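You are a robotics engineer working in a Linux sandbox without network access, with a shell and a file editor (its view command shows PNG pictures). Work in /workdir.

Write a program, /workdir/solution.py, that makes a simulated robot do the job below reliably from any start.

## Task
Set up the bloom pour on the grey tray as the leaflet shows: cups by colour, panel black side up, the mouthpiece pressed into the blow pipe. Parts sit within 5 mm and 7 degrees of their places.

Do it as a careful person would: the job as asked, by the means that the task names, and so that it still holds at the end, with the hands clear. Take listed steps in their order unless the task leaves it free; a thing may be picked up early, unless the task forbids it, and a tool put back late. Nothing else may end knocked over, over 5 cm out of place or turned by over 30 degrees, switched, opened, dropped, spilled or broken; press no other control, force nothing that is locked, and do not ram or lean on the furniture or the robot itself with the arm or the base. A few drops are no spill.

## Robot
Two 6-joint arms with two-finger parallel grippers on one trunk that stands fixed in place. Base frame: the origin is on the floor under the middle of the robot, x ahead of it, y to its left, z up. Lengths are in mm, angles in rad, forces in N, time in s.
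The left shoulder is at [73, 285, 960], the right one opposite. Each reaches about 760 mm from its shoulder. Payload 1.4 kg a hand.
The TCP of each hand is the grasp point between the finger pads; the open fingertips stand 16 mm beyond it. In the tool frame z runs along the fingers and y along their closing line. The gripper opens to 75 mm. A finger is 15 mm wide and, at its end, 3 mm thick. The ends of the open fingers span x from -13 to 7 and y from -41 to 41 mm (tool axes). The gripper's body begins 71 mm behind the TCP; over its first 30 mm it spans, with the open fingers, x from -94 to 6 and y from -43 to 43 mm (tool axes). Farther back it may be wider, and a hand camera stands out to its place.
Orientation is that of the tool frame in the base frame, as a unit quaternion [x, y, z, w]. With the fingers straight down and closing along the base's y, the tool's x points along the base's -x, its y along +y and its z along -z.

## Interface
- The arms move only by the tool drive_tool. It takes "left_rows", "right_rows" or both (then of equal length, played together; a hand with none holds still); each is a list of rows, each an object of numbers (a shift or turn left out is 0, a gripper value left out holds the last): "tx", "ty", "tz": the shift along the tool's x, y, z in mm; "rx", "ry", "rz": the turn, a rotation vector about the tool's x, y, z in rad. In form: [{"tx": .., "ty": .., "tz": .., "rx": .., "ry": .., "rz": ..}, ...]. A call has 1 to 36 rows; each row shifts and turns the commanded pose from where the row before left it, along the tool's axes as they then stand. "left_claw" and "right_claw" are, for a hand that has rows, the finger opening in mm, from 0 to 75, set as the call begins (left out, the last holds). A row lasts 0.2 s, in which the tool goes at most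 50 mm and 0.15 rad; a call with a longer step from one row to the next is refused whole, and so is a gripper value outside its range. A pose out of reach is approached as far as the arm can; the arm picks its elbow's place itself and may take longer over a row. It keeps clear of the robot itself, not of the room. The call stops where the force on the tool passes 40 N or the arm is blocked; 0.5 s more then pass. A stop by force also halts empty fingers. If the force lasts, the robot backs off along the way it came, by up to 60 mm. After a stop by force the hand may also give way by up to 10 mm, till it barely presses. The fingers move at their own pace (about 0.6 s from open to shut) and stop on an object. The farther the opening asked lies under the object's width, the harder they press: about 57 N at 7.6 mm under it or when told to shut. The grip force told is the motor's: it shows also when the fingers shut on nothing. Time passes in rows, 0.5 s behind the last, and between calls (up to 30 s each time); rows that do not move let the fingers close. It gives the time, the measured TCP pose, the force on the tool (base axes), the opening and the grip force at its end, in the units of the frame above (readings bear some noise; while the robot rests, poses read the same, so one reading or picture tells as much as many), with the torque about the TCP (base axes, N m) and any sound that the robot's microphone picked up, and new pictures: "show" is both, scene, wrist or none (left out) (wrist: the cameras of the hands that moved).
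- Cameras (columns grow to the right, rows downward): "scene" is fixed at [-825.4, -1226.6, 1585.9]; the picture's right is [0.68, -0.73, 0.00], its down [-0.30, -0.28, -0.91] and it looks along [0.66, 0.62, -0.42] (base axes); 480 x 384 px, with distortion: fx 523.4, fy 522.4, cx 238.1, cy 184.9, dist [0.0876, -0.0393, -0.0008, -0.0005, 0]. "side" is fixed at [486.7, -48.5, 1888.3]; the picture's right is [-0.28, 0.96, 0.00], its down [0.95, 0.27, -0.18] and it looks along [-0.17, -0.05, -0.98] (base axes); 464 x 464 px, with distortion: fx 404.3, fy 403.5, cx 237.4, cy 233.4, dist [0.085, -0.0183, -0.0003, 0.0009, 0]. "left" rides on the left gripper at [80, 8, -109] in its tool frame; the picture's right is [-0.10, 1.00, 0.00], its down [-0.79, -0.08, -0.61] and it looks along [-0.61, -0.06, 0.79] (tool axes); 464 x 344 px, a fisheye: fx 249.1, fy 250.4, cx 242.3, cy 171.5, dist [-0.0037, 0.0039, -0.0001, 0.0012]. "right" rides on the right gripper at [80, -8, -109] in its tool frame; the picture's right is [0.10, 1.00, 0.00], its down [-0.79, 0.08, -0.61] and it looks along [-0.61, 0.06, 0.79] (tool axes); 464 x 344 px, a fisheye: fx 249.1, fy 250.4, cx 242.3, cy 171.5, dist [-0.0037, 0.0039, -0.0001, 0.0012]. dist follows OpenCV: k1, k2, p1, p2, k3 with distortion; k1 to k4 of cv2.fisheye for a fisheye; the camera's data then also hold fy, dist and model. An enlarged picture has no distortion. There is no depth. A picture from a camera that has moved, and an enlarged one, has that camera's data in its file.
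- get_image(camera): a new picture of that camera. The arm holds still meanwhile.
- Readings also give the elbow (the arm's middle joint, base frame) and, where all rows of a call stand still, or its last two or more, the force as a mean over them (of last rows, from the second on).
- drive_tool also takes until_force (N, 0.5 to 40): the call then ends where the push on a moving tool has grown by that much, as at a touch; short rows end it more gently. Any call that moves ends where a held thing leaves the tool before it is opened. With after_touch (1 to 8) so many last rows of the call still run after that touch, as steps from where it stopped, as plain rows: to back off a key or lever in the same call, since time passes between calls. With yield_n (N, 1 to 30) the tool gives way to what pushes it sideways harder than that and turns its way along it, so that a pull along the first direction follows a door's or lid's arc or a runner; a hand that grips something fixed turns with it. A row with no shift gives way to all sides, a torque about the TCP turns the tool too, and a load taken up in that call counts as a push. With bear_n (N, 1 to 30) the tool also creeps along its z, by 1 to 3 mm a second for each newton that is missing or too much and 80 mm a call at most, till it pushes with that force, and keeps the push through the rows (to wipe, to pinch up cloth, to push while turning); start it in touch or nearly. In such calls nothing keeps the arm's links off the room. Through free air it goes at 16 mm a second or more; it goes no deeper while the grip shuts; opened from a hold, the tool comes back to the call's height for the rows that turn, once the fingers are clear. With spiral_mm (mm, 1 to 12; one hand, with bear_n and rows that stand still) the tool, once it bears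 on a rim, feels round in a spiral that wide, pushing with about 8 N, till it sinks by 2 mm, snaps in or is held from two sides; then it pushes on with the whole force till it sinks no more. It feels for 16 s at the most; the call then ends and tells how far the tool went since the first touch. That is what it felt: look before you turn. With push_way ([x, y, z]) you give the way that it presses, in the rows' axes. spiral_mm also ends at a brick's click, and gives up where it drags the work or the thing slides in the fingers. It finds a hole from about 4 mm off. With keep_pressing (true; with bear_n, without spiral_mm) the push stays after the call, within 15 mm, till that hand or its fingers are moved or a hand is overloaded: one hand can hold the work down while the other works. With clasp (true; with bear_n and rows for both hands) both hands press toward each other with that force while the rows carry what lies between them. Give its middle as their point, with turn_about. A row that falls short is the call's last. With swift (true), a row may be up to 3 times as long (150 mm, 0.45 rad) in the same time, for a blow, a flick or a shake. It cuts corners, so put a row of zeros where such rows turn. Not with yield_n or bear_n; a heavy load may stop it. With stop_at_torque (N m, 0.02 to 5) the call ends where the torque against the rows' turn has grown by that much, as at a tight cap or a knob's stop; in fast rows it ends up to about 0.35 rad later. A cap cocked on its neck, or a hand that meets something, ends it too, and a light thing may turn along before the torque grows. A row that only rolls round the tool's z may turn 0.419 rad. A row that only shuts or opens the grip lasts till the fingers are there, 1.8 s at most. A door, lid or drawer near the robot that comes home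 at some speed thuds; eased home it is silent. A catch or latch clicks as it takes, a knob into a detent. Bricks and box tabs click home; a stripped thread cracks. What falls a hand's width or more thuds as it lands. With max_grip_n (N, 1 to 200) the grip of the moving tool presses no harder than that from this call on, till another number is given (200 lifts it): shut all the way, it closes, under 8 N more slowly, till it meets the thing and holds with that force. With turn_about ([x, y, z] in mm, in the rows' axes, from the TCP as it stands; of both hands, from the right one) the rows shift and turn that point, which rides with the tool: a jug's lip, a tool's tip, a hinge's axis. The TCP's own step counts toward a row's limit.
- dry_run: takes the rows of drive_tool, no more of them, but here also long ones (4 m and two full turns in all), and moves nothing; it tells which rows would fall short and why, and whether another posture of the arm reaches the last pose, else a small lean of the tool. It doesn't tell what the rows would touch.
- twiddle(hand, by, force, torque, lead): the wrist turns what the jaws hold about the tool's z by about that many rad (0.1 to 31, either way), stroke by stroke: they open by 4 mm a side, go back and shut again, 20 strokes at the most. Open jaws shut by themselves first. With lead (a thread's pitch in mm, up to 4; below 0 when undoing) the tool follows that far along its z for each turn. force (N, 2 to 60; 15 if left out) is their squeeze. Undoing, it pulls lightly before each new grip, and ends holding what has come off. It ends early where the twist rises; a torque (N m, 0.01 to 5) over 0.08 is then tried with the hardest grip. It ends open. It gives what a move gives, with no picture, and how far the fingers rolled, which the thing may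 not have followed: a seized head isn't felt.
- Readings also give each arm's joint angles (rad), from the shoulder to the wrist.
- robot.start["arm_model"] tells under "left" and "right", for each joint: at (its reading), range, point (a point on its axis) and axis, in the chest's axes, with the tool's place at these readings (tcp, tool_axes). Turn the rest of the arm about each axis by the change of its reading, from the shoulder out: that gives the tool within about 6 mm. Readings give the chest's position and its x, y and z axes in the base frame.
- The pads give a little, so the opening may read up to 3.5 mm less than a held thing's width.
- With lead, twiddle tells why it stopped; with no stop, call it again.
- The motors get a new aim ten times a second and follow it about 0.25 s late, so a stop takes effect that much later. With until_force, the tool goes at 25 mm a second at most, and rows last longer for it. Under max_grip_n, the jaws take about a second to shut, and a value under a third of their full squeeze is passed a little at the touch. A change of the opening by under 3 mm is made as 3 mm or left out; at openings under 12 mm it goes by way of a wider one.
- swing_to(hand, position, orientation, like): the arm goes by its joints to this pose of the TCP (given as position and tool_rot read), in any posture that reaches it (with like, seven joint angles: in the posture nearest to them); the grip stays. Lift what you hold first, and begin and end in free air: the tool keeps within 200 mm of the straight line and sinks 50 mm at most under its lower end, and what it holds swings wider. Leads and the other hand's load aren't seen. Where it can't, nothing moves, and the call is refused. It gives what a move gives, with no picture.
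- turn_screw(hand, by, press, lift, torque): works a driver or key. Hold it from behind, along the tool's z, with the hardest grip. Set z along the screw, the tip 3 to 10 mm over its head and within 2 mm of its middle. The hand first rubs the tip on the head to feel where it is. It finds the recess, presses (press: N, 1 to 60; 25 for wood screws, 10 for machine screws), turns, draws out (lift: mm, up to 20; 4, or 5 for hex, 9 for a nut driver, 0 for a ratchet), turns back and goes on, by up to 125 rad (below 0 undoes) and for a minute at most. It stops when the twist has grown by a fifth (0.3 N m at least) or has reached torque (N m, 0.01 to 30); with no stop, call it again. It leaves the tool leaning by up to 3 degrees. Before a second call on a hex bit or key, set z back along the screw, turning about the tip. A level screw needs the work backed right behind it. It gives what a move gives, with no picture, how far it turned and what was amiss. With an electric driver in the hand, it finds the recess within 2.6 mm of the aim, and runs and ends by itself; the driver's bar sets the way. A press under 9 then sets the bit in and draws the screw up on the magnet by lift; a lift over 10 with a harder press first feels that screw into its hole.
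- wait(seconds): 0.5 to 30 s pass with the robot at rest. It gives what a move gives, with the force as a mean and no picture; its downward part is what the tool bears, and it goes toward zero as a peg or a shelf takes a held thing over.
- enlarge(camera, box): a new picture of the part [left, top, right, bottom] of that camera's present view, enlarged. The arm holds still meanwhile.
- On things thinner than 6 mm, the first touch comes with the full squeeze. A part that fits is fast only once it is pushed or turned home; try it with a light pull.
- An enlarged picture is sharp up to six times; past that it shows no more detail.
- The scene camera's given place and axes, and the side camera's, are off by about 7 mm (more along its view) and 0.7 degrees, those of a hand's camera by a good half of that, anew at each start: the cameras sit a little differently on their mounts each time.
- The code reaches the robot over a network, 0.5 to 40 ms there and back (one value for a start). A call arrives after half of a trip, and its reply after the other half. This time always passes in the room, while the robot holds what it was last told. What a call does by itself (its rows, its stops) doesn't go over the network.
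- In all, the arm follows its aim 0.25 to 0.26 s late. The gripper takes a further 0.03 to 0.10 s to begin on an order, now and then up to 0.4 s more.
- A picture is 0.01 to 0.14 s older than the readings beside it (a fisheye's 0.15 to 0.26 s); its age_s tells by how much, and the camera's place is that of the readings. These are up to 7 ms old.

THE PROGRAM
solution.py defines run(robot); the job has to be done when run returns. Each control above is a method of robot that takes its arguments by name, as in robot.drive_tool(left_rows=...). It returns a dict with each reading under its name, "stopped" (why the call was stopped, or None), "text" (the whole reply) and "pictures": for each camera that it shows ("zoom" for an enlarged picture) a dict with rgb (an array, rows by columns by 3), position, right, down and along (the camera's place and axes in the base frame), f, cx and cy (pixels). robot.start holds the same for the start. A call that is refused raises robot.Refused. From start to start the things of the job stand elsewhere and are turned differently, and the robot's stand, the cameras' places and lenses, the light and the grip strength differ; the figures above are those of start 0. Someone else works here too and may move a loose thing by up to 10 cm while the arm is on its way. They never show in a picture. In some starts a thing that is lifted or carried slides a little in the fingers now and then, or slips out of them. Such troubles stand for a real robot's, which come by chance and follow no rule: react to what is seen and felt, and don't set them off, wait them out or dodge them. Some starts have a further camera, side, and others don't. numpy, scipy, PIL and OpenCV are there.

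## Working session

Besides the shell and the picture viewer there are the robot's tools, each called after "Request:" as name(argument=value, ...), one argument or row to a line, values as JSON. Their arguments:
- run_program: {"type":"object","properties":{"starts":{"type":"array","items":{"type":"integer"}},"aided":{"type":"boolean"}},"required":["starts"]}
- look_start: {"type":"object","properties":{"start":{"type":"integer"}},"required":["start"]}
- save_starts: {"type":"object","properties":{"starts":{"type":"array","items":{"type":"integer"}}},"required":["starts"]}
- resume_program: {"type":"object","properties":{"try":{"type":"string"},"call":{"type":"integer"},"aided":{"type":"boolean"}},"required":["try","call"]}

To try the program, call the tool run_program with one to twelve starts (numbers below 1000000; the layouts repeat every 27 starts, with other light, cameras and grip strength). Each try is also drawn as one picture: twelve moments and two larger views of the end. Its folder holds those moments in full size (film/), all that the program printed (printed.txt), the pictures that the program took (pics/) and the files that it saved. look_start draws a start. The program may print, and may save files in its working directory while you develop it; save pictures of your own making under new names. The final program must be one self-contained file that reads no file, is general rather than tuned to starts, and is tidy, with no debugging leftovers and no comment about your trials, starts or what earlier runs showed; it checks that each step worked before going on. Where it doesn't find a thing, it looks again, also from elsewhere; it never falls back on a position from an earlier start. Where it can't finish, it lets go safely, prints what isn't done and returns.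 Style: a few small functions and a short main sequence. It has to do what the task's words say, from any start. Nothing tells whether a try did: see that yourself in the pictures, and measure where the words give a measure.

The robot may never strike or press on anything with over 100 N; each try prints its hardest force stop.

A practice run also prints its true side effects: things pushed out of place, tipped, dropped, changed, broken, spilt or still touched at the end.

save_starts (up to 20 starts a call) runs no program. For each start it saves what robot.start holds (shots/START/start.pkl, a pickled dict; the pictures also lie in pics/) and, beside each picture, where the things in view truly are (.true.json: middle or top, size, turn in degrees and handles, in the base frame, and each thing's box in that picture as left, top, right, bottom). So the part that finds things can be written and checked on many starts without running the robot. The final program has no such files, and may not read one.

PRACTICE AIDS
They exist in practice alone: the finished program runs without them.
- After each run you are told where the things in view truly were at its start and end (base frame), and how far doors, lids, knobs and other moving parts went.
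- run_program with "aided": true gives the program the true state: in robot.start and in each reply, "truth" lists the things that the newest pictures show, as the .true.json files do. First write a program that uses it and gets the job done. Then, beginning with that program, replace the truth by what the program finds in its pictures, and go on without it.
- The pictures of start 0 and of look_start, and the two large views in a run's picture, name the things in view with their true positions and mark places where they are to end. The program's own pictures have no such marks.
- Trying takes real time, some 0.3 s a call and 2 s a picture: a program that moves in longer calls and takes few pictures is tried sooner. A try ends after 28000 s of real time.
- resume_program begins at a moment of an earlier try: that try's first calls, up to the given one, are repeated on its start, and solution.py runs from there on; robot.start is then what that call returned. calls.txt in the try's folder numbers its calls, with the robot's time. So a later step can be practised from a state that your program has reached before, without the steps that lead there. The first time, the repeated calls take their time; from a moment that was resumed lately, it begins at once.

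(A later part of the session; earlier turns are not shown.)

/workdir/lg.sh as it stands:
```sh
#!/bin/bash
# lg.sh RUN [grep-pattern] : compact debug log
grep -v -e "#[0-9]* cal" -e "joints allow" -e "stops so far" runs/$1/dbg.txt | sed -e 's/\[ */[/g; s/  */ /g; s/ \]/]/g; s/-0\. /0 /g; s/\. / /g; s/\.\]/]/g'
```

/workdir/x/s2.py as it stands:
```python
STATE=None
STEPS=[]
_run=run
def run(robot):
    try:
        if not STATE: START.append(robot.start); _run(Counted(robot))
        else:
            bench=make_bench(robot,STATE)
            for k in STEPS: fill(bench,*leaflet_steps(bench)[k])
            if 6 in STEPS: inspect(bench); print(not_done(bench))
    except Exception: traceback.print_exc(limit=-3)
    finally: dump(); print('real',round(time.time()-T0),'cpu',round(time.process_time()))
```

```bash
cd /workdir && cat src/b_shapes.py; cat src/a_geometry.py
```

```text
# ---------------------------------------------------------------- shapes of the tray, the parts and the hand

POINT, ALONG, OUTWARD, TONE = (slice(k, k + 3) for k in (0, 3, 6, 9))

# A tone weighs the step in red, green and blue from the outside of an edge to its inside.
LIGHT, DARK, ANY = np.full(3, 1 / 3), np.full(3, -1 / 3), np.zeros(3)
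TEAL, GREY, BLACK = (-1.0, 0.2, 0.2), (-0.6, 0.0, 0.8), (-0.8, -0.2, 0.3)
PAINTS = {"yellow": (0.4, 0.4, -0.8), "pink": (0.65, -0.95, 0.0), "purple": (0.0, -0.95, 0.65),
          "white": LIGHT, "black": DARK}


def edge_rows(points, along, outward, tone):
    return np.concatenate([np.broadcast_to(part, np.shape(points)) for part in (points, along, outward, tone)], -1)


def placed(edges, pose):
    turned = [edges[:, part] @ np.swapaxes(pose[..., :3, :3], -1, -2) for part in (ALONG, OUTWARD)]
    return edge_rows(carry(pose, edges[:, POINT]), *turned, edges[:, TONE])


def spokes(count):
    angles = np.arange(count) * 2 * np.pi / count
    return np.stack([np.cos(angles), np.sin(angles), 0 * angles], 1)


def box(low, high):
    return np.array(list(itertools.product(*zip(low, high))), float)


def lathe(*profile):
    """The corners of a turned body; the profile lists (radius, height)."""
    count = 24 if max(radius for radius, _ in profile) < 16 else 48
    return np.vstack([radius * spokes(count) + height * Z for radius, height in profile])


class Solid:
    """A convex body, given by its corners and the planes of its faces."""

    def __init__(self, corners, planes=None):
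        self.corners = corners
        self.planes = np.unique(ConvexHull(corners).equations.round(4), axis=0) if planes is None else planes
        self.low, self.high = corners.min(0), corners.max(0)
        self.ball = np.r_[self.low + self.high, np.linalg.norm(self.high - self.low)] / 2

    def at(self, pose):
        return Solid(carry(pose, self.corners), self.planes @ inverse(pose))

    def distance(self, points):
        return (points @ self.planes[:, :3].T + self.planes[:, 3]).max(-1)


class Shape:
    """Convex solids, and the edges that a camera sees of them, each with its expected tone."""

    def __init__(self):
        self.solids, self.parts = [], []

    def outline(self, eye):
        return np.vstack([np.zeros((0, 12))] + [part(eye) for part in self.parts])

    def at(self, pose):
        return [solid.at(pose) for solid in self.solids]

    def add(self, shape, pose=np.eye(4)):
        self.solids.extend(shape.at(pose))
        self.parts.append(lambda eye: placed(shape.outline(inverse(pose)[:3] @ np.r_[eye, 1]), pose))
        return self

    def body(self, corners, tone=None):
        """A solid, and with a tone also its silhouette."""
        self.solids.append(Solid(corners))
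        if tone is None:
            return self
        hull, edges, faces = ConvexHull(corners), [], []
        for (one, k), other in np.ndenumerate(hull.neighbors):
            normals = hull.equations[[one, other], :3]
            if one < other and normals[0] @ normals[1] < 0.99999:
                start, end = corners[np.delete(hull.simplices[one], k)]
                count = int(np.linalg.norm(end - start) / 3) + 1
                points = start + (np.arange(count)[:, None] + 0.5) / count * (end - start)
                edges.append(edge_rows(points, unit(end - start), unit(normals.sum(0)), tone))
                faces += [hull.equations[[one, other]]] * count
        edges, faces = np.vstack(edges), np.array(faces)
        self.parts.append(lambda eye: edges[(faces @ np.r_[eye, 1]).prod(1) < 0])
        return self

    def line(self, start, end, outward, tone, step=2.5):
        start, end = np.array(start, float), np.array(end, float)
        count = int(np.linalg.norm(end - start) / step) + 2
        edges = edge_rows(start + np.linspace(0.08, 0.92, count)[:, None] * (end - start), unit(end - start), outward, tone)
        self.parts.append(lambda eye: edges)
        return self

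    def circle(self, radius, z, tone, hole=False, keep=None):
        """`keep(eye, points, spokes)` picks the arcs that show from the eye."""
        out = spokes(int(np.clip(2.2 * radius, 24, 64)))
        points = radius * out + z * Z
        edges = edge_rows(points, np.cross(Z, out), -out if hole else out, tone)
        self.parts.append(lambda eye: edges if keep is None else edges[keep(eye, points, out)])
        return self

    def band(self, radius, z, tone):
        """The upper edge of a coloured band round a wall."""
        out = spokes(48)
        edges = edge_rows(radius * out + z * Z, np.cross(Z, out), Z, tone)
        self.parts.append(lambda eye: edges[(unit(eye - edges[:, POINT]) * out).sum(1) > 0.25])
        return self

    def face(self, shape, z):
        """Edges on a level face, which tell nothing when it is seen edge-on."""
        self.parts.append(lambda eye: shape.outline(eye)[:None if unit(eye - z * Z)[2] > 0.15 else 0])
        return self


def near_side(eye, points, out):
    return ((eye - points) * out).sum(1) > 0


def far_side(eye, points, out):
    return ~near_side(eye, points, out)


def seen_through(radius, z):
    def keep(eye, points, _):
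        crossing = points + (eye - points) * ((z - points[:, 2:]) / (eye[2] - points[:, 2:]))
        return np.linalg.norm(crossing[:, :2], axis=1) < radius
    return keep


def ring(outer, bore, top, tone):
    shape = Shape().circle(outer, top, tone, keep=far_side).circle(outer, FLOOR, tone, keep=near_side)
    shape.circle(bore, top, tone, True, seen_through(bore, FLOOR))
    return shape.circle(bore, FLOOR, tone, True, seen_through(bore, top))


FLOOR, RIM = 5.0, 12.0
RINGS = {paint: (112.0, 63.0 * k, FLOOR) for k, paint in enumerate(PAINTS, -2)}
BOTTLE_RING, SOCKET, PANEL_PLACE = (35.0, 128.0, FLOOR), (35.0, -132.0, FLOOR), (-50.0, 0.0, FLOOR + 60)
DISCS = [(6.0, 0.0, FLOOR), (-82.0, -54.0, FLOOR), (-82.0, 54.0, FLOOR)]


def tray_shape():
    """The marks on the tray, and as a second shape its raised parts, which the hand keeps off."""
    marks, raised_parts = Shape(), Shape()
    holders = [(at, 27.8, 22.1, 20.0, PAINTS[paint]) for paint, at in RINGS.items()]
    for (x, y, _), outer, bore, top, tone in holders + [(BOTTLE_RING, 20.8, 15.0, 21.5, TEAL)]:
        marks.add(ring(outer, bore, top, tone), shift((x, y, 0)))
        raised_parts.add(Shape().body(lathe((outer, 0), (outer, top))), shift((x, y, 0)))
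    socket = Shape().body(lathe((15, 0), (15, 39.7))).circle(15, 39.7, LIGHT, keep=far_side)
    socket.circle(7.6, 37.5, LIGHT, True)
    for shape in (marks, raised_parts):
        shape.add(socket, shift(SOCKET))
    for at in DISCS:
        marks.add(Shape().circle(30.4, 9.4, LIGHT), shift(at))
        raised_parts.add(Shape().body(lathe((35, 0), (31, 9.4))), shift(at))
    for out in (1, -1):
        x, y = 150.4 * out, 165.4 * out
        marks.line((x, -y, RIM), (x, y, RIM), out * X, GREY, 12).line((-x, y, RIM), (x, y, RIM), out * Y, GREY, 12)
        raised_parts.body(box((x, -y, 0), (x - 8 * out, y, RIM))).body(box((-x, y, 0), (x, y - 8 * out, RIM)))
    return marks, raised_parts


def cup_shape(paint=None, slot=False):
    """A lidded cup; its slot runs along y."""
    shape = Shape().body(lathe((19.0, 0.4), (24.5, 46)), ANY).body(lathe((25.3, 46), (25.3, 50)))
    shape.circle(25.3, 50, LIGHT if paint is None else ANY, keep=far_side)
    top = Shape().circle(25.3, 50, LIGHT, keep=near_side) if paint is None else Shape()
    if paint not in (None, "white"):
        top.circle(18.9, 50, PAINTS[paint])
        shape.band(23.3, 36, PAINTS[paint])
    return shape.face(top.add(slot_shape()) if slot else top, 50)


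def slot_shape():
    shape = Shape()
    for sign in (-1, 1):
        shape.line((2.9 * sign, -12, 50), (2.9 * sign, 12, 50), sign * X, ANY, 1.2)
        shape.line((-2.9, 12 * sign, 50), (2.9, 12 * sign, 50), sign * Y, ANY)
    return shape


def bottle_shape():
    shape = Shape().body(lathe((14, 0), (14, 52), (8, 59.5)), ANY)
    return shape.body(lathe((8, 59.5), (8, 72), (3, 84)), ANY)


def pot_shape():
    shape = Shape().body(lathe((47.2, 0.5), (47.2, 2)), LIGHT).body(lathe((42.3, 2), (42.3, 7), (39.6, 11)))
    shape.body(lathe((39.6, 11), (34.2, 45.6)), DARK).body(lathe((34.2, 45.6), (32.3, 53.5)), LIGHT)
    return shape.body(lathe((29.5, 53.5), (27.8, 60.3))).circle(28, 60, LIGHT, keep=far_side)


def panel_shape():
    return Shape().body(np.vstack([spokes(120) * (75, 110, 1) + z * Z for z in (1, 5)]), BLACK)


def stick_shape():
    """A flat stick, wide along x."""
    end = 9 * spokes(16)[:9, [0, 2, 1]]
    rim = np.vstack([9 * Z - end, 121 * Z + end])
    return Shape().body(np.vstack([rim - Y, rim + Y]), ANY)


def stick_holder_shape():
    shape = Shape().body(box((-19, -13, 0), (19, 13, 30)), ANY)
    for out in (1, -1):
        x, y = 19 * out, 13 * out
        shape.line((x, -y, 30), (x, y, 30), out * X, ANY).line((-x, y, 30), (x, y, 30), out * Y, ANY)
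    return shape


def pipe_shape():
    shape = Shape().body(lathe((5.5, 0), (10.2, 130)), ANY).body(lathe((11.5, 130), (11.5, 146)), ANY)
    return shape.circle(11.5, 146, LIGHT).circle(6.4, 143.5, LIGHT, True)


def mouthpiece_shape():
    return Shape().body(lathe((5.8, 0), (5.8, 86)), ANY).circle(5.8, 86, LIGHT).circle(4.2, 86, LIGHT, True)


FINGER_HEIGHTS, FINGER_THICKNESS = (-60, -50, -11, 16), (24, 23.7, 7.4, 2.6)
CAMERA_BALLS = [(x, 0, -118, 12) for x in (0, 20, 40, 60)] + [(88, y, -118, 17) for y in (-8, 8)]


def finger_back(z):
    return -7 - 0.673 * (16 - z)


def gripper_shape(gap):
    """The gripper as its own camera sees it, in the tool's frame."""
    shape = Shape().body(box((-94, -45, -101), (8, 45, -55)))
    for sign in (-1, 1):
        def point(x, depth, z):
            return x, sign * (gap / 2 + 0.3 + depth), z
        for part in (slice(0, 3), slice(2, 4)):
            levels = zip(FINGER_HEIGHTS[part], FINGER_THICKNESS[part])
            shape.body(np.array([point(x, depth, z) for z, thick in levels for x in (7, finger_back(z)) for depth in (0, thick)]))
        shape.line(point(7, 2.6, 16), point(7, 7.4, -11), sign * Y, DARK).line(point(7, 7.4, -11), point(7, 23.7, -50), sign * Y, DARK)
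        shape.line(point(-7, 0, 16), point(finger_back(-40), 0, -40), -X, DARK)
        shape.line(point(7, 0, 16), point(7, 2, 16), Z, DARK, 1.0)
    return shape


def gripper_balls(gap):
    """Balls (x, y, z, radius) that fill the gripper, its camera and its motor, in the tool's frame."""
    balls = []
    for z in (14.7, 10, 5, 0, -5, -11, -18, -26, -35, -44, -52):
        radius = np.interp(z, FINGER_HEIGHTS, FINGER_THICKNESS) / 2
        count = int((7 - finger_back(z)) / max(6, 1.6 * radius)) + 1
        balls += [(x, sign * (gap / 2 + radius), z, radius)
                  for x in np.linspace(7 - radius, finger_back(z) + radius, count) for sign in (-1, 1)]
    balls += [(x, y, z, 13) for x in (-83, -63, -44, -24, -4) for y in (-32, -11, 11, 32) for z in (-70, -88)]
    balls += [(-44, 0, z, 30) for z in (-110, -130, -150, -170)]
    return np.array(balls + CAMERA_BALLS)


def arm_balls(root, angles, gap):
    """Centres and radii of balls that fill the forearm, the wrist link and the gripper."""
    forearm = np.array([(-60, 0, z, 34) for z in range(45, 246, 40)])
    wrist = np.array([(0, 0, 37, 30), (0, 0, 74, 32), (-48, 0, 74, 36), (-66, 0, 74, 36)])
    groups = [forearm, wrist, gripper_balls(gap)]
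    centres = [carry(root @ link, group[:, :3]) for link, group in zip(link_frames(angles), groups)]
    return np.concatenate(centres, -2), np.vstack(groups)[:, 3]


"""Sets up the bloom pour on the grey tray, in the order of the leaflet.

All places are in the tray's frame: origin on the board under the tray's middle, x towards
the row of rings, z up; lengths in mm. The hands' cameras find the tray and the parts by
fitting their outlines to the pictures, and every picture also corrects the arm's model.
"""
import contextlib
import copy
import itertools
from dataclasses import dataclass

import cv2
import numpy as np
from scipy.optimize import linear_sum_assignment
from scipy.sparse.csgraph import dijkstra
from scipy.spatial import ConvexHull
from scipy.spatial.transform import Rotation


class Trouble(Exception):
    """A step did not work out."""


class NoWay(Trouble):
    """An arm cannot get there."""


class Lost(Exception):
    """A part is out of the robot's power."""


# ---------------------------------------------------------------- poses and the arm's joints

X, Y, Z = np.eye(3)
JOINT_LOW = np.array([-2.5, -1.536, 0.035, -1.536, -1.535, -2.059])
JOINT_HIGH = np.array([2.5, 2.059, 3.054, 1.536, 1.535, 2.059])
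SHOULDER, UPPER_ARM, FOREARM, WRIST, HAND = 20.0, 264.0, (-60.0, 0.0, 245.0), 74.0, (44.0, 0.0, 166.3)
UNSTRETCHED = np.zeros(2)


def shift(offset):
    offset = np.asarray(offset, float)
    pose = np.broadcast_to(np.eye(4), offset.shape[:-1] + (4, 4)).copy()
    pose[..., :3, 3] = offset
    return pose


def turn(axis, angle):
    """A turn about the x, y or z axis (0, 1, 2)."""
    pose = shift(np.zeros(np.shape(angle) + (3,)))
    i, j = (axis + 1) % 3, (axis + 2) % 3
    pose[..., i, i] = pose[..., j, j] = np.cos(angle)
    pose[..., j, i], pose[..., i, j] = np.sin(angle), -np.sin(angle)
    return pose


def moved_by(step):
    """The pose of a shift followed by a rotation vector."""
    step = np.asarray(step, float)
    pose = shift(step[..., :3])
    turns = Rotation.from_rotvec(step[..., 3:].reshape(-1, 3)).as_matrix()
    pose[..., :3, :3] = turns.reshape(step.shape[:-1] + (3, 3))
    return pose


def step_between(a, b):
    """The shift and rotation vector that lead from pose a to pose b, in a's axes."""
    pose = inverse(a) @ b
    turns = Rotation.from_matrix(pose[..., :3, :3].reshape(-1, 3, 3)).as_rotvec()
    return np.concatenate([pose[..., :3, 3], turns.reshape(pose.shape[:-2] + (3,))], -1)


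def way_length(a, b):
    """The length (mm) of the way between two poses, or of the arc that their turn gives the hand."""
    step = step_between(a, b)
    return max(np.linalg.norm(step[:3]), 280 * np.linalg.norm(step[3:]))


def apart(a, b):
    return np.linalg.norm((a - b)[:3, 3])


def inverse(pose):
    return np.linalg.inv(pose)


def carry(pose, points):
    return np.asarray(points, float) @ np.swapaxes(pose[..., :3, :3], -1, -2) + pose[..., None, :3, 3]


def between(a, b, shares):
    """Poses along the straight way from a to b."""
    return a @ moved_by(np.multiply.outer(shares, step_between(a, b)))


def raised(pose, height):
    return shift(height * Z) @ pose


def unit(v):
    return v / (np.linalg.norm(v, axis=-1, keepdims=True) + 1e-12)


def heading(pose):
    return np.arctan2(pose[1, 0], pose[0, 0])


def lean(pose):
    return np.arccos(np.clip(pose[2, 2], -1, 1))


def upright(pose):
    return shift(pose[:3, 3]) @ turn(2, heading(pose))


def pointing(yaw, pitch):
    """Fingers down, then pitched away from the hand's camera, then yawed."""
    return turn(2, yaw) @ turn(1, np.pi - np.asarray(pitch))


def link_frames(q, stretch=UNSTRETCHED):
    """Forearm, wrist link and tool in the arm's own frame; `stretch` lengthens the two long links."""
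    upper = turn(2, q[..., 0]) @ shift(SHOULDER * X) @ turn(1, q[..., 1])
    fore = upper @ shift((UPPER_ARM + stretch[..., :1]) * Z) @ turn(1, q[..., 2])
    wrist = fore @ shift(FOREARM + stretch[..., 1:] * Z) @ turn(1, q[..., 3])
    tool = wrist @ shift(WRIST * Z) @ turn(0, q[..., 4]) @ turn(2, q[..., 5]) @ shift(HAND)
    return fore, wrist, tool


def forward(q, stretch=UNSTRETCHED):
    return link_frames(q, stretch)[-1]


def backward(tool, stretch=UNSTRETCHED):
    """The joint angles for a tool pose in the arm's own frame; out of reach, the arm is straight."""
    centre = (tool @ shift(-np.array(HAND)))[..., :3, 3]
    swing = np.arctan2(centre[..., 1], centre[..., 0])
    flat = turn(2, -swing) @ tool
    pitch = np.arctan2(flat[..., 0, 2], flat[..., 2, 2]) % (2 * np.pi)
    side = -np.arcsin(np.clip(flat[..., 1, 2], -1, 1))
    out = np.hypot(centre[..., 0], centre[..., 1]) - SHOULDER - WRIST * np.sin(pitch)
    up = centre[..., 2] - WRIST * np.cos(pitch)
    upper, length = UPPER_ARM + stretch[0], FOREARM[2] + stretch[1]
    fore = np.hypot(FOREARM[0], length)
    bend = np.arccos(np.clip((out ** 2 + up ** 2 - upper ** 2 - fore ** 2) / (2 * upper * fore), -1, 1))
    shoulder = np.arctan2(out, up) - np.arctan2(fore * np.sin(bend), upper + fore * np.cos(bend))
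    elbow = bend + np.arctan2(-FOREARM[0], length)
    rest = turn(0, -side) @ turn(1, -pitch) @ flat
    roll = np.arctan2(rest[..., 1, 0], rest[..., 0, 0])
    return np.stack([swing, shoulder, elbow, pitch - shoulder - elbow, side, roll], -1)


def joint_room(q):
    """How far (rad) the joints are from their limits and from a straight elbow."""
    return np.minimum(np.minimum(q - JOINT_LOW, JOINT_HIGH - q).min(-1), (q[..., 2] - 0.42) / 2)
```

```bash
cd /workdir && cat x/s5.py; cat x/dbg.py; cat mk.sh; cat lk.sh; ls runs | tail -30
```

```text
CR=[]
wrap(Hand,'follow_readings',lambda r,h,a: 'crack' in h.reply['text'] and CR.append(1))
METHODS=[('A',200,64,57),('B',200,62,56)]
def run(robot):
  bench=make_bench(robot); rng=np.random.default_rng(0)
  try:
    for h in bench.hands[::-1]: h.move(h.rest,rests=0)
    h=bench.hands[0]; views=explore(bench,h); bench.unexplored=[]
    tiles=np.array([(x,y,0) for x in (45,90,135,180) for y in (180,225,270,315,360,405)],float)
    for p in search(bench,views,POT,POT.shape,tiles,2): bench.add(Thing(POT,p))
    bench.holders+=[Solid(box((-150,190,0),(0,420,62)))]
    def dent(t,v,yaw,z=0):
        R=[]
        for sy in np.arange(.9,1.011,.01):
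            f=Fit(v,Shape().add(t.shape,np.diag([1,sy,1,1])),shift(t.pose[:3,3]+z*Z)@turn(2,yaw),doubt((2,2,2),.3),bench.solids(t)); R.append((round(f.share,2),round(sy,2)))
        return round(100-100*max(R)[1])
    for t,(name,cap,gap,z) in zip(sorted(bench.all(POT),key=lambda t:t.pose[1,3]),METHODS):
      G=shift(z*Z)@pointing(0,0.1); h.grip(75); bench.travel(h,shift(t.pose[:3,3])@raised(G,40)); v=look(bench,h,outline_points(t)); out=[]
      refit(bench,v,t)
      h.creep(shift(t.pose[:3,3])@raised(G,8))
      for rep in range(18):
        if rep%3==0: v=[h.picture(outline_points(t))]; refit(bench,v,t)
        CR.clear(); yaw=0.03*(rep-9)
        T=shift(t.pose[:3,3]+rng.normal(0,(.7,.7,1.3)))@turn(2,yaw)@G; h.creep(T,1.5); h.leads=0.75*usual_leads(h.angles); h.slacken()
        s=h.play([h.aim]*3,max_grip_n=cap,left_claw=gap); T=h.pose
        g=f"{T[2,3]:.0f}:{h.gap:.1f}/{h.squeeze:.1f}{'S' if s else ''}"; n=0
        for k in (6,15): n+=bool(h.nudge(h.angles_for(raised(T,k))))
        g+=f">{h.squeeze:.1f}"
        if rep%3==0:
            v=[h.picture(carry(raised(t.pose,15),POT.skin))]; g+=f' q{dent(t,v,yaw,(h.pose-T)[2,3])}'
            p=np.array(h.reply['left_position']); o=min((o for o in TRUTH if 'pot' in o['name']),key=lambda o:np.linalg.norm(p-o['centre']))
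            g+='' if o['centre'][2]>768 else ' LOST'
        for k in (5,0): n+=bool(h.nudge(h.angles_for(raised(T,k))))
        out.append(g+'s'*n+('CRACK' if CR else '')); h.grip(75)
        if CR: break
      h.creep(raised(T,15)); print(name,'; '.join(out),'dent',dent(t,[h.picture(outline_points(t))],yaw)); h.creep(raised(T,40))
  except Exception as e: print(repr(e))
import pickle, time, sys, traceback
np.set_printoptions(precision=1, suppress=True, linewidth=200)
LOG=[]; DEG=np.array([1,1,1,57.3,57.3,57.3]); T0=time.time(); CALLS=[0]; BENCH=[]
def P(x,y,z,yaw=0,pitch=0): return shift((x,y,z))@pointing(np.radians(yaw),np.radians(pitch))
TRUTH=[]; TIMES={}; DBG=open('dbg.txt','w')
def dbg(*a): print(*a,file=DBG,flush=True)
class Counted:
    def __init__(s,r): s.r=r; s.start=r.start; s.Refused=r.Refused
    def __getattr__(s,n):
        def f(**k):
            t=time.time()
            try: a=getattr(s.r,n)(**k); CALLS[0]+=1; TIMES[n]=TIMES.get(n,0)+np.array([1,time.time()-t])
            except s.Refused as e: CALLS[0]+=1; dbg('   REFUSED',CALLS[0],n,str(e)[:200]); raise
            if 'truth' in a and n in('get_image','enlarge'): TRUTH[:]=a['truth']
            if a.get('stopped'): dbg('   STOP',CALLS[0],a['stopped'])
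            if 'out of reach' in a.get('text',''): dbg('   REACH',CALLS[0],a['text'][a['text'].find('out of reach'):][:160])
            if n in('drive_tool','swing_to'):
                for line in a['text'].split('\n'):
                    if line and not line.startswith(('left_','right_','time_s','chest','stopped','left joints allow','right joints allow','stops so far')) and 'out of reach' not in line: dbg('   TEXT',CALLS[0],line[:250])
            return a
        return f
def wrap(owner,name,after):
    old=getattr(owner,name) if not isinstance(owner,dict) else owner[name]
    def new(*a,**k):
        r=old(*a,**k); after(r,*a,**k); return r
    new.__name__=name
    if isinstance(owner,dict): owner[name]=new
    else: setattr(owner,name,new)
def _pic(v,self,around=None):
    f=sys._getframe(1); names=[]
    while f and len(names)<4:
        if f.f_code.co_name not in('new','look','<listcomp>'): names.append(f.f_code.co_name)
        f=f.f_back
    LOG.append(dict(tag='<'.join(names),side=self.side,v=v,tool=self.pose,angles=self.angles,gap=self.gap,mount=self.mount,held=str(self.held),hold=self.hold,t=self.reply['time_s'],call=CALLS[0],things=snap()))
def snap(): return [(t.kind.name,t.paint,t.pose) for t in BENCH[0].things] if BENCH else []
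def resnap():
    for l in LOG[-2:]:
        if l['t']==LOG[-1]['t']: l['things']=snap()
wrap(Hand,'picture',_pic)
wrap(Bench,'__init__',lambda r,self,*a: BENCH.append(self))
def fs(f): return f'{f.seen}/{f.share:.2f}'
wrap(Hand,'calibrate',lambda f,self,*a: f.expected and dbg(f'  #{len(LOG)-1} cal{"" if a[3] is FIT_NOISE else 2} {self.side[0]} {fs(f)}',f.step*DEG))
_creep=Hand.creep
def creep(self,goal,tol=3.0,point=np.zeros(3),*a):
    c=CALLS[0]; start=self.pose; TR.clear(); r=_creep(self,goal,tol,point,*a)
    p0,p1=carry(start,[point])[0],carry(goal,[point])[0]; u=unit(p1-p0); d=np.array([carry(T,[point])[0]-p0 for T in TR]); w=np.linalg.norm(d-np.outer(d@u,u),axis=1).max() if len(TR) else 0
    dbg(f'  creep {np.linalg.norm(p1-p0):.0f}mm n{CALLS[0]-c}','' if r else 'FAIL',carry(self.pose,[point])[0]-p1,f'w{w:.1f} f{np.linalg.norm(self.reply[self.side+"_force"]):.0f}'); return r
Hand.creep=creep; TR=[]
wrap(Hand,'nudge',lambda r,self,*a,**k: TR.append(self.pose))
wrap(Hand,'grip',lambda r,self,o,*a: dbg(f"  grip {o:.0f} -> {self.gap:.1f} {self.reply[self.side+'_grasp_force']:.1f}N z {self.pose[2,3]:.1f}"))
MOVES=[]
def _fr(r,self,aims): MOVES.append(dict(side=self.side,aims=aims,motors=self.motor_angles(),held=str(self.held),t=self.reply['time_s'],force=self.reply[self.side+'_force'],gap=self.gap,squeeze=self.squeeze,torque=self.reply[self.side+'_wrist_torque'],call=CALLS[0],leads=self.leads.copy(),stopped=self.reply['stopped']))
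wrap(Hand,'follow_readings',_fr)
G=globals()
def terr(t):
    h=BENCH[0].hands[1]; d=np.round((np.array([47.7,73.1])-h.errors[PLACE][:2])/50)*50; o=np.r_[d+(342.3,-3.1),729]
    mid={'cup':25,'bottle':42,'pot':30,'panel':3,'stick':65,'pipe':73}.get(t.kind.name)
    c=[x for x in TRUTH if t.kind.name in x['name'] and (not t.paint or t.paint in x['name'])]
    if not c or mid is None: return ''
    p=carry(t.pose,[mid*Z])[0]+o; x=min(c,key=lambda x:np.linalg.norm(p-x['centre'])); return 'ERR'+str(p-x['centre'])
wrap(G,'refit',lambda f,b,v,t: (dbg(f'  #{len(LOG)-1} refit {t} {fs(f)}',f.step*DEG,'->',t.pose[:3,3],f'yaw {np.degrees(heading(t.pose)):.0f} lean {np.degrees(lean(t.pose)):.1f}',terr(t)),resnap()))
wrap(G,'measure_hold',lambda f,b,v,h: (dbg(f'  #{len(LOG)-1} hold {fs(f)}',f.step*DEG,terr(h.held)),resnap()))
_bring=bring
def bring(b,l):
    save(b); T=l.rest@l.take; y=T[:3,1]
    dbg(f"== call {CALLS[0]} t{time.time()-T0:.0f} {l.hand.side} {l.thing} {l.rest[:2,3]} -> {l.place.pose[:3,3]} cost {l.cost:.0f} yaw {np.degrees(np.arctan2(-y[0],y[1])):.0f} pitch {np.degrees(np.arccos(-T[2,2])):.0f} h {l.grasp[2,3]:.0f}")
    NOW[:]=[l.thing]
    return _bring(b,l)
NOW=[]
def panel_truth(h,tag):
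    if not(NOW and NOW[0].kind is PANEL and 'truth' in h.robot.start): return
    T=h.robot.get_image(camera='scene')['truth']; hh=BENCH[0].hands[1]; o=np.r_[np.round((np.array([47.7,73.1])-hh.errors[PLACE][:2])/50)*50+(342.3,-3.1),729]
    dbg('  TRUE',tag,[(np.round(np.array(t['centre'])-o,1).tolist(),t.get('yaw')) for t in T if 'panel' in t['name'] or 'pot' in t['name'] and tag!='x'],'belief',carry(h.pose@h.hold if h.held else NOW[0].pose,[3*Z])[0])
_grip=Hand.grip
def grip(h,o,*a):
    m=o==0 or h.held
    if m: panel_truth(h,'before')
    _grip(h,o,*a)
    if m: panel_truth(h,'after')
Hand.grip=grip
wrap(G,'let_go',lambda r,b,h,*a: panel_truth(h,'away'))
_print=print
def print(*a,**k):
    _print(*a,**k)
    if 'file' not in k: dbg('  SAY',*a)
wrap(G,'take_hold',lambda r,h,*a: dbg(f'  took {h.gap} {h.squeeze}N z {h.pose[2,3]:.0f}'))
wrap(G,'put',lambda r,b,l: dbg(f'  PUT {l.thing} misfit',np.round(misfit(l.thing,l.place),1)))
_relocate=relocate
def relocate(b,t): dbg(f'  RELOCATE {t}'); _relocate(b,t); dbg(f'  found {t}',t.pose[:3,3])
HAND_KEYS=('errors','covariance','leads','aim','angles','mount')
def save(b):
    st=dict(hands=[{k:getattr(h,k) for k in HAND_KEYS} for h in b.hands],things=[(t.kind.name,t.paint,t.pose,t.place and (b.things.index(t.place.base) if t.place.base else -1)) for t in b.things],
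            holders=[(s.corners,s.planes) for s in b.holders],homes={k.name:v for k,v in b.homes.items()},replies=[{k:v for k,v in h.reply.items() if k!='pictures'} for h in b.hands],start=START[0],calls=CALLS[0])
    pickle.dump(st,open(f'state{CALLS[0]}.pkl','wb'))
START=[]
def make_bench(robot,state=None):
    robot=Counted(robot)
    if state: st=pickle.load(open(state,'rb')); robot.start=st['start']; CALLS[0]=st['calls']
    START.append(robot.start)
    b=Bench([Hand(robot,s) for s in ('left','right')])
    if state:
        for h,d,r in zip(b.hands,st['hands'],st['replies']): h.__dict__.update(d); h.reply=r
        for n,p,pose,placed_ in st['things']:
            t=Thing([k for k in KINDS if k.name==n][0],pose); t.paint=p; t.place=None if placed_ is None or placed_ is False else Place(pose)
            if p: t.shape=cup_shape(p,True)
            b.things.append(t)
        for t in b.all(STICK):
            for c in b.all(CUP):
                if t.place and np.linalg.norm((t.pose-c.pose)[:2,3])<15: t.place.base=c; t.place.offset=inverse(c.pose)@t.pose
        b.holders=[Solid(*s) for s in st['holders']]; b.homes={k:st.get('homes',{'stick':st.get('stick_holders')}).get(k.name,[]) for k in KINDS}; b.unexplored=[]
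    return b
def dump():
    for l in LOG:
        l['view']={k:x for k,x in l.pop('v').__dict__.items() if k!='images'}; l['view']['screens']=[(s.corners.astype('f4'),s.planes.astype('f4')) for s in l['view']['screens']]
    pickle.dump((LOG,[(h.errors,h.leads) for h in BENCH[0].hands]),open('log.pkl','wb')); pickle.dump(MOVES,open('moves.pkl','wb'))
#!/bin/bash
# mk.sh STATE|None "steps"
cd /workdir
S=$1; [ "$S" != None ] && S="'/workdir/runs/$1'"
sed -i "s#^STATE=.*#STATE=$S#; s#^STEPS=.*#STEPS=[$2]#" x/s2.py
python build.py x/dbg.py x/s2.py; date
#!/bin/bash
./lg.sh $1 | grep -e "^==" -e FAIL -e STOP -e TEXT -e REACH -e REFUSED -e RELOC -e found -e PUT -e SAY | sed -E "s/stopped in row [0-9]+ .(left|right) hand.: //; s/; the commanded.*//" | sed 's/^== call/==/; s/ cost / c/; s/ yaw / y/; s/ pitch / p/; s/ PUT .* misfit/ P/' | awk '/^==/{printf "\n"} {printf "%s;", $0}' | cut -c1-${2:-330}; echo
035_start9
036_start3
037_start3
037_start9
038_start3
038_start9
039_start9
040_start9
041_start9
042_start0
042_start1
042_start3
042_start6
043_start1
044_start0
044_start2
044_start4
044_start7
045_start2
045_start3
045_start7
045_start9
046_start0
046_start3
046_start7
046_start8
047_start0
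047_start13
047_start4
047_start7
```

```bash
cd /workdir && cat x/s2.py; cat st.py; cat off.py; cat lc.sh lg.sh; head -c 1500 runs/047_start0/calls.txt; ls runs/047_start0
```

```text
STATE=None
STEPS=[]
_run=run
def run(robot):
    try:
        if not STATE: START.append(robot.start); _run(Counted(robot))
        else:
            bench=make_bench(robot,STATE)
            for k in STEPS: fill(bench,*leaflet_steps(bench)[k])
            if 6 in STEPS: inspect(bench); print(not_done(bench))
    except Exception: traceback.print_exc(limit=-3)
    finally: dump(); print('real',round(time.time()-T0),'cpu',round(time.process_time()))
from off import *
def load(path):
    st=pickle.load(open(path,'rb')); r=FakeRobot(0); r.start=st['start']; b=Bench([Hand(r,s) for s in ('left','right')])
    for h,d,rp in zip(b.hands,st['hands'],st['replies']): h.__dict__.update(d); h.reply=rp
    for n,p,pose,pl in st['things']:
        t=Thing([k for k in KINDS if k.name==n][0],pose); t.paint=p; t.place=Place(pose) if pl not in (None,False) or type(pl) is int else None
        if p: t.shape=cup_shape(p,True)
        b.things.append(t)
    b.holders=[Solid(*s) for s in st['holders']]; b.homes={k:st.get('homes',{'stick':st.get('stick_holders')}).get(k.name,[]) for k in KINDS}; b.unexplored=[]
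    return b

def final(run):
    """Bench at the end of a run (last state + last logged poses)."""
    import re
    path=max(glob.glob(f'runs/{run}/state*.pkl'),key=lambda p:int(re.findall(r'(\d+)\.pkl',p)[0])); b=load(path)
    LOG,E=pickle.load(open(f'runs/{run}/log.pkl','rb'))
    for t,(n,p,pose) in zip(b.things,LOG[-1]['things']):
        if np.linalg.norm((t.pose-pose)[:3,3])>40: t.place=Place(pose)
        t.put(pose)
    for h,(e,l) in zip(b.hands,E): h.errors=e; h.angles=h.aim=h.angles_for(h.rest)
    return b
import pickle,time,glob
from lib import *
from mont import mont
np.set_printoptions(precision=1,suppress=True,linewidth=200)
def mkview(d):
    v=View.__new__(View); v.screens=(); v.__dict__.update(d); v.images={}; return v
def draw(v,pts=None,k=1,col=(0,0,255),im=None,r=1):
    if im is None: im=cv2.resize(v.rgb[...,::-1].copy(),None,fx=k,fy=k,interpolation=cv2.INTER_CUBIC)
    if pts is not None and len(pts):
        for q in (v.pixels(np.asarray(pts))+.5)*k-.5:
            if abs(q).max()<1e4: cv2.circle(im,(int(q[0]*8),int(q[1]*8)),int(8*r),col,-1,cv2.LINE_AA,3)
    return im
class FakeRobot:
    def __init__(s,n): s.start=pickle.load(open(f'shots/{n}/start.pkl','rb'))
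DEG=np.array([1,1,1,57.3,57.3,57.3])

def logview(l,mount=None):
    v=mkview(l['view']); v.screens=[Solid(*s) for s in v.screens]; return v
#!/bin/bash
./lg.sh $1 | cut -c1-${2:-260} | awk '/creep/{printf "%s;", $0; next} {print}' | sed 's/ creep /c/g' | cut -c1-900
#!/bin/bash
# lg.sh RUN [grep-pattern] : compact debug log
grep -v -e "#[0-9]* cal" -e "joints allow" -e "stops so far" runs/$1/dbg.txt | sed -e 's/\[ */[/g; s/  */ /g; s/ \]/]/g; s/-0\. /0 /g; s/\. / /g; s/\.\]/]/g'
1 2.8 s drive_tool
2 5.3 s drive_tool
3 7.8 s drive_tool
4 7.8 s get_image
5 8.3 s get_image
6 15.9 s drive_tool
7 15.9 s get_image
8 19.6 s drive_tool
9 19.6 s get_image
10 22.4 s drive_tool
11 22.4 s get_image
12 24.7 s drive_tool
13 24.7 s get_image
14 28.1 s drive_tool
15 28.1 s get_image
16 30.4 s drive_tool
17 30.4 s get_image
18 35.8 s drive_tool
19 38.3 s drive_tool
20 38.3 s get_image
21 38.7 s get_image
22 46.0 s drive_tool
23 46.0 s get_image
24 49.9 s drive_tool
25 49.9 s get_image
26 52.8 s drive_tool
27 52.8 s get_image
28 56.9 s drive_tool
29 56.9 s get_image
30 59.1 s drive_tool
31 59.1 s get_image
32 63.2 s drive_tool
33 63.2 s get_image
34 68.5 s drive_tool
35 99.3 s swing_to
36 100.4 s drive_tool
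37 103.2 s drive_tool
38 103.2 s get_image
39 103.2 s enlarge
40 104.3 s drive_tool
41 105.2 s drive_tool
42 106.1 s drive_tool
43 107.0 s drive_tool
44 108.0 s drive_tool
45 108.9 s drive_tool
46 109.8 s drive_tool
47 110.9 s drive_tool
48 111.8 s drive_tool
49 111.8 s enlarge
50 112.8 s drive_tool
51 113.5 s swing_to
52 115.9 s drive_tool
53 116.8 s drive_tool
54 117.7 s drive_tool
55 118.6 s drive_tool
56 119.5 s drive_tool
57 120.5 s drive_tool
58 121.4 s drive_tool
59 125.0 s drive_tool
60 125.0 s get_image
61 125.0 s enlarge
62 126.0 s drive_tool
63 127.0 s drive_tool
64 127.9 s drive_tool
65 128.8 s drive_tool
66 129.7 s drive_tool
67 130.6 s drive_tool
68 131.5 s drive_tool
69 131.6 s get_image
70 131.6 s enlarge
71 132.6 s drive_tool
72 133.5 s drive_tool
calls.txt
dbg.txt
film
film.png
log.pkl
moves.pkl
pics
printed.txt
solution.py
state141.pkl
state196.pkl
state260.pkl
state308.pkl
state34.pkl
state359.pkl
state419.pkl
state473.pkl
state92.pkl
```

```bash
cd /workdir && for r in runs/04[4-7]_start*; do echo "# $r"; ./lg.sh $(basename $r) 2>/dev/null | awk '/^==/{p=($0 ~ / pot /)} p' | grep -e "^==" -e grip -e crack -e STOP -e took | cut -c1-130 | tr '\n' ';' | sed 's/== call/\n/g; s/ grip /g/g' | cut -c1-330; echo; done
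```

```text
# runs/044_start0

 636 t1228 left pot [129.7 239.2] -> [-82 -54 5] cost 7 yaw -105 pitch 0 h 53;g75 -> 75.0 0.0N z 291.3;g70 -> 70.0 0.0N z 67.9;g66 -> 65.0 0.0N z 67.9; took 65.2 1.6N z 49;g75 -> 75.0 0.1N z 54.5;
 710 t1392 left pot [99.6 364.9] -> [-82 54 5] cost 8 yaw -12 pitch 0 h 53;g75 -> 75.0 0.0N z 287.6;g70 -> 70.0 0.0N z 67.7;g66 -> 65.0 0.1N z 67.7; took 65.2 1.9N z 47;g75 -> 75.0 0.0N z 51.7;
 781 t1535 right pot [44.9 -296.9] -> [6 0 5] cost 9 yaw 90 pitch 10 h 53;g75 -> 74.8 0.1N z 295.6;g70 -> 69.9 0.0N z 68.2;g66 -> 65.8 0.1N z 68.2; took 65.8 0.6N z 56;g75 -> 74.8 0.0N z 60.1;

# runs/044_start2

 518 t1051 left pot [99.8 240.2] -> [-82 -54 5] cost 7 yaw -57 pitch 0 h 53;g75 -> 74.9 0.0N z 300.0;g70 -> 69.7 0.2N z 69.2;g66 -> 65.7 0.0N z 69.2; TEXT 548 heard: crack; took 65.2 0.4N z 45;g75 -> 75.0 0.0N z 45.3;
 565 t1145 left pot [101.9 241] -> [6 0 5] cost 7 yaw 50 pitch 0 h 53;g75 -> 75.0 0.1N z 295.7;

# runs/044_start4

 419 t878 left pot [100.1 239.9] -> [6 0 5] cost 7 yaw -75 pitch 0 h 53;g75 -> 75.0 0.0N z 300.7;g70 -> 69.9 0.0N z 67.0;g66 -> 65.1 0.1N z 67.0; took 65.3 1.8N z 55;g75 -> 75.0 0.0N z 59.2;
 493 t1052 right pot [44.2 -296.3] -> [-82 -54 5] cost 9 yaw 132 pitch 0 h 53;g75 -> 75.0 0.2N z 296.8;g70 -> 69.9 0.1N z 69.3;g66 -> 65.1 0.2N z 69.3; took 65.3 2.4N z 54;g75 -> 75.0 0.1N z 60.1;
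 571 t1223 left pot [100.4 365] -> [-82 54 5] cost 10 yaw 77 pitch 30 h 53;g75 -> 75.0 0.0N z 301.8;g70 -> 69.9 0.2N z 65.9;g66 -> 65.1 0.1N z 65.9; took 65.3 1.7N z 52;g75 -> 75.0 0.1N z 57.2;

# runs/044_start7

 508 t1025 left pot [100.1 240.2] -> [6 0 5] cost 7 yaw 60 pitch 0 h 53;g75 -> 75.1 0.0N z 298.0;g70 -> 70.0 0.0N z 68.1;g66 -> 64.9 0.1N z 68.1; took 65.3 2.5N z 51;g75 -> 75.1 0.2N z 55.9;
 584 t1184 left pot [100.2 365.3] -> [-82 -54 5] cost 9 yaw -13 pitch 0 h 53;g75 -> 75.1 0.0N z 292.1;g70 -> 70.0 0.1N z 67.5;g66 -> 64.9 0.1N z 67.5; took 65.3 1.3N z 50;g75 -> 75.1 0.0N z 55.0;
 660 t1337 right pot [44.2 -296.9] -> [-82 54 5] cost 9 yaw 121 pitch 0 h 53;g75 -> 75.1 0.0N z 298.0;g70 -> 70.0 0.1N z 67.8; STOP 680 stopped in row 3 (right hand): the held thing left the tool; the commanded pose is now the measured one;g66 -> 65.3 1.1N z 67.8; took 65.3 1.6N z 65;g75 -> 75.1 0.0N z 71.0;

# runs/045_start2

# runs/045_start3

# runs/045_start7

# runs/045_start9

# runs/046_start0

# runs/046_start3

# runs/046_start7

# runs/046_start8

# runs/047_start0

 419 t1039 left pot [129.5 239.2] -> [6 0 5] cost 7 yaw -90 pitch 0 h 56;g75 -> 75.0 0.1N z 286.5;g65 -> 65.2 1.6N z 55.8; took 65.2 1.6N z 56;g75 -> 75.0 0.2N z 59.7;
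 473 t1154 left pot [99.5 364.8] -> [-82 -54 5] cost 8 yaw -14 pitch 0 h 56;g75 -> 75.0 0.1N z 291.4;g65 -> 65.9 0.2N z 56.3; TEXT 491 heard: crack;g75 -> 75.0 0.0N z 56.3;g63 -> 63.0 0.0N z 56.3;g75 -> 75.0 0.0N z 56.3;g62 -> 62.0 0.0N z 56.3;g75 -> 75.0 0.0N z 56.3; took 75.0 0.0N z 56;g75 -> 75.0 0.0N z 56.3;

# runs/047_start13

 637 t1494 left pot [99.9 240.3] -> [-82 -54 5] cost 7 yaw -59 pitch 0 h 56;g75 -> 74.9 0.0N z 294.7; STOP 657 stopped in row 3 (left hand): the held thing left the tool; the commanded pose is now the measured one;g65 -> 65.1 0.7N z 56.3;g75 -> 74.9 0.1N z 56.3; STOP 662 stopped in row 3 (left hand): the held thing left the tool

# runs/047_start4

 373 t915 left pot [100 240] -> [6 0 5] cost 7 yaw -75 pitch 0 h 56;g75 -> 75.0 0.1N z 295.5;g65 -> 65.3 1.8N z 55.4; took 65.3 1.8N z 55;g75 -> 75.0 0.0N z 59.6;
 430 t1038 right pot [44.4 -296.4] -> [-82 -54 5] cost 9 yaw 117 pitch 0 h 56;g75 -> 75.0 0.1N z 292.4; STOP 447 stopped in row 3 (right hand): the held thing left the tool; the commanded pose is now the measured one;g65 -> 65.1 1.0N z 53.7;g75 -> 75.0 0.1N z 53.7; STOP 452 stopped in row 3 (right hand): the held thing left the 
 486 t1152 left pot [100.3 365] -> [-82 54 5] cost 10 yaw 77 pitch 30 h 56;g75 -> 75.0 0.0N z 296.8; STOP 506 stopped in row 2 (left hand): the held thing left the tool; the commanded pose is now the measured one;g65 -> 63.6 2.6N z 56.5; took 63.6 2.6N z 56;g75 -> 74.5 0.0N z 58.7;

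# runs/047_start7

 458 t1113 left pot [100 240.3] -> [6 0 5] cost 7 yaw 60 pitch 0 h 56;g75 -> 74.8 0.0N z 293.3; STOP 479 stopped in row 3 (left hand): the held thing left the tool; the commanded pose is now the measured one;g65 -> 64.9 1.6N z 56.1; took 64.9 1.6N z 56;g75 -> 75.1 0.1N z 58.8;
 512 t1226 right pot [44.6 -296.9] -> [-82 -54 5] cost 8 yaw 92 pitch 10 h 56;g75 -> 75.1 0.1N z 292.8; STOP 528 stopped in row 3 (right hand): the held thing left the tool; the commanded pose is now the measured one;g64 -> 64.3 2.0N z 57.7; took 64.3 2.0N z 58;g75 -> 75.1 0.0N z 62.9;
 568 t1334 left pot [99.9 365.5] -> [-82 54 5] cost 9 yaw -14 pitch 0 h 56;g75 -> 75.1 0.1N z 292.5; STOP 585 stopped in row 3 (left hand): the held thing left the tool; the commanded pose is now the measured one;g65 -> 65.3 1.6N z 54.1; took 65.3 1.6N z 54;g75 -> 75.1 0.1N z 57.3;
```

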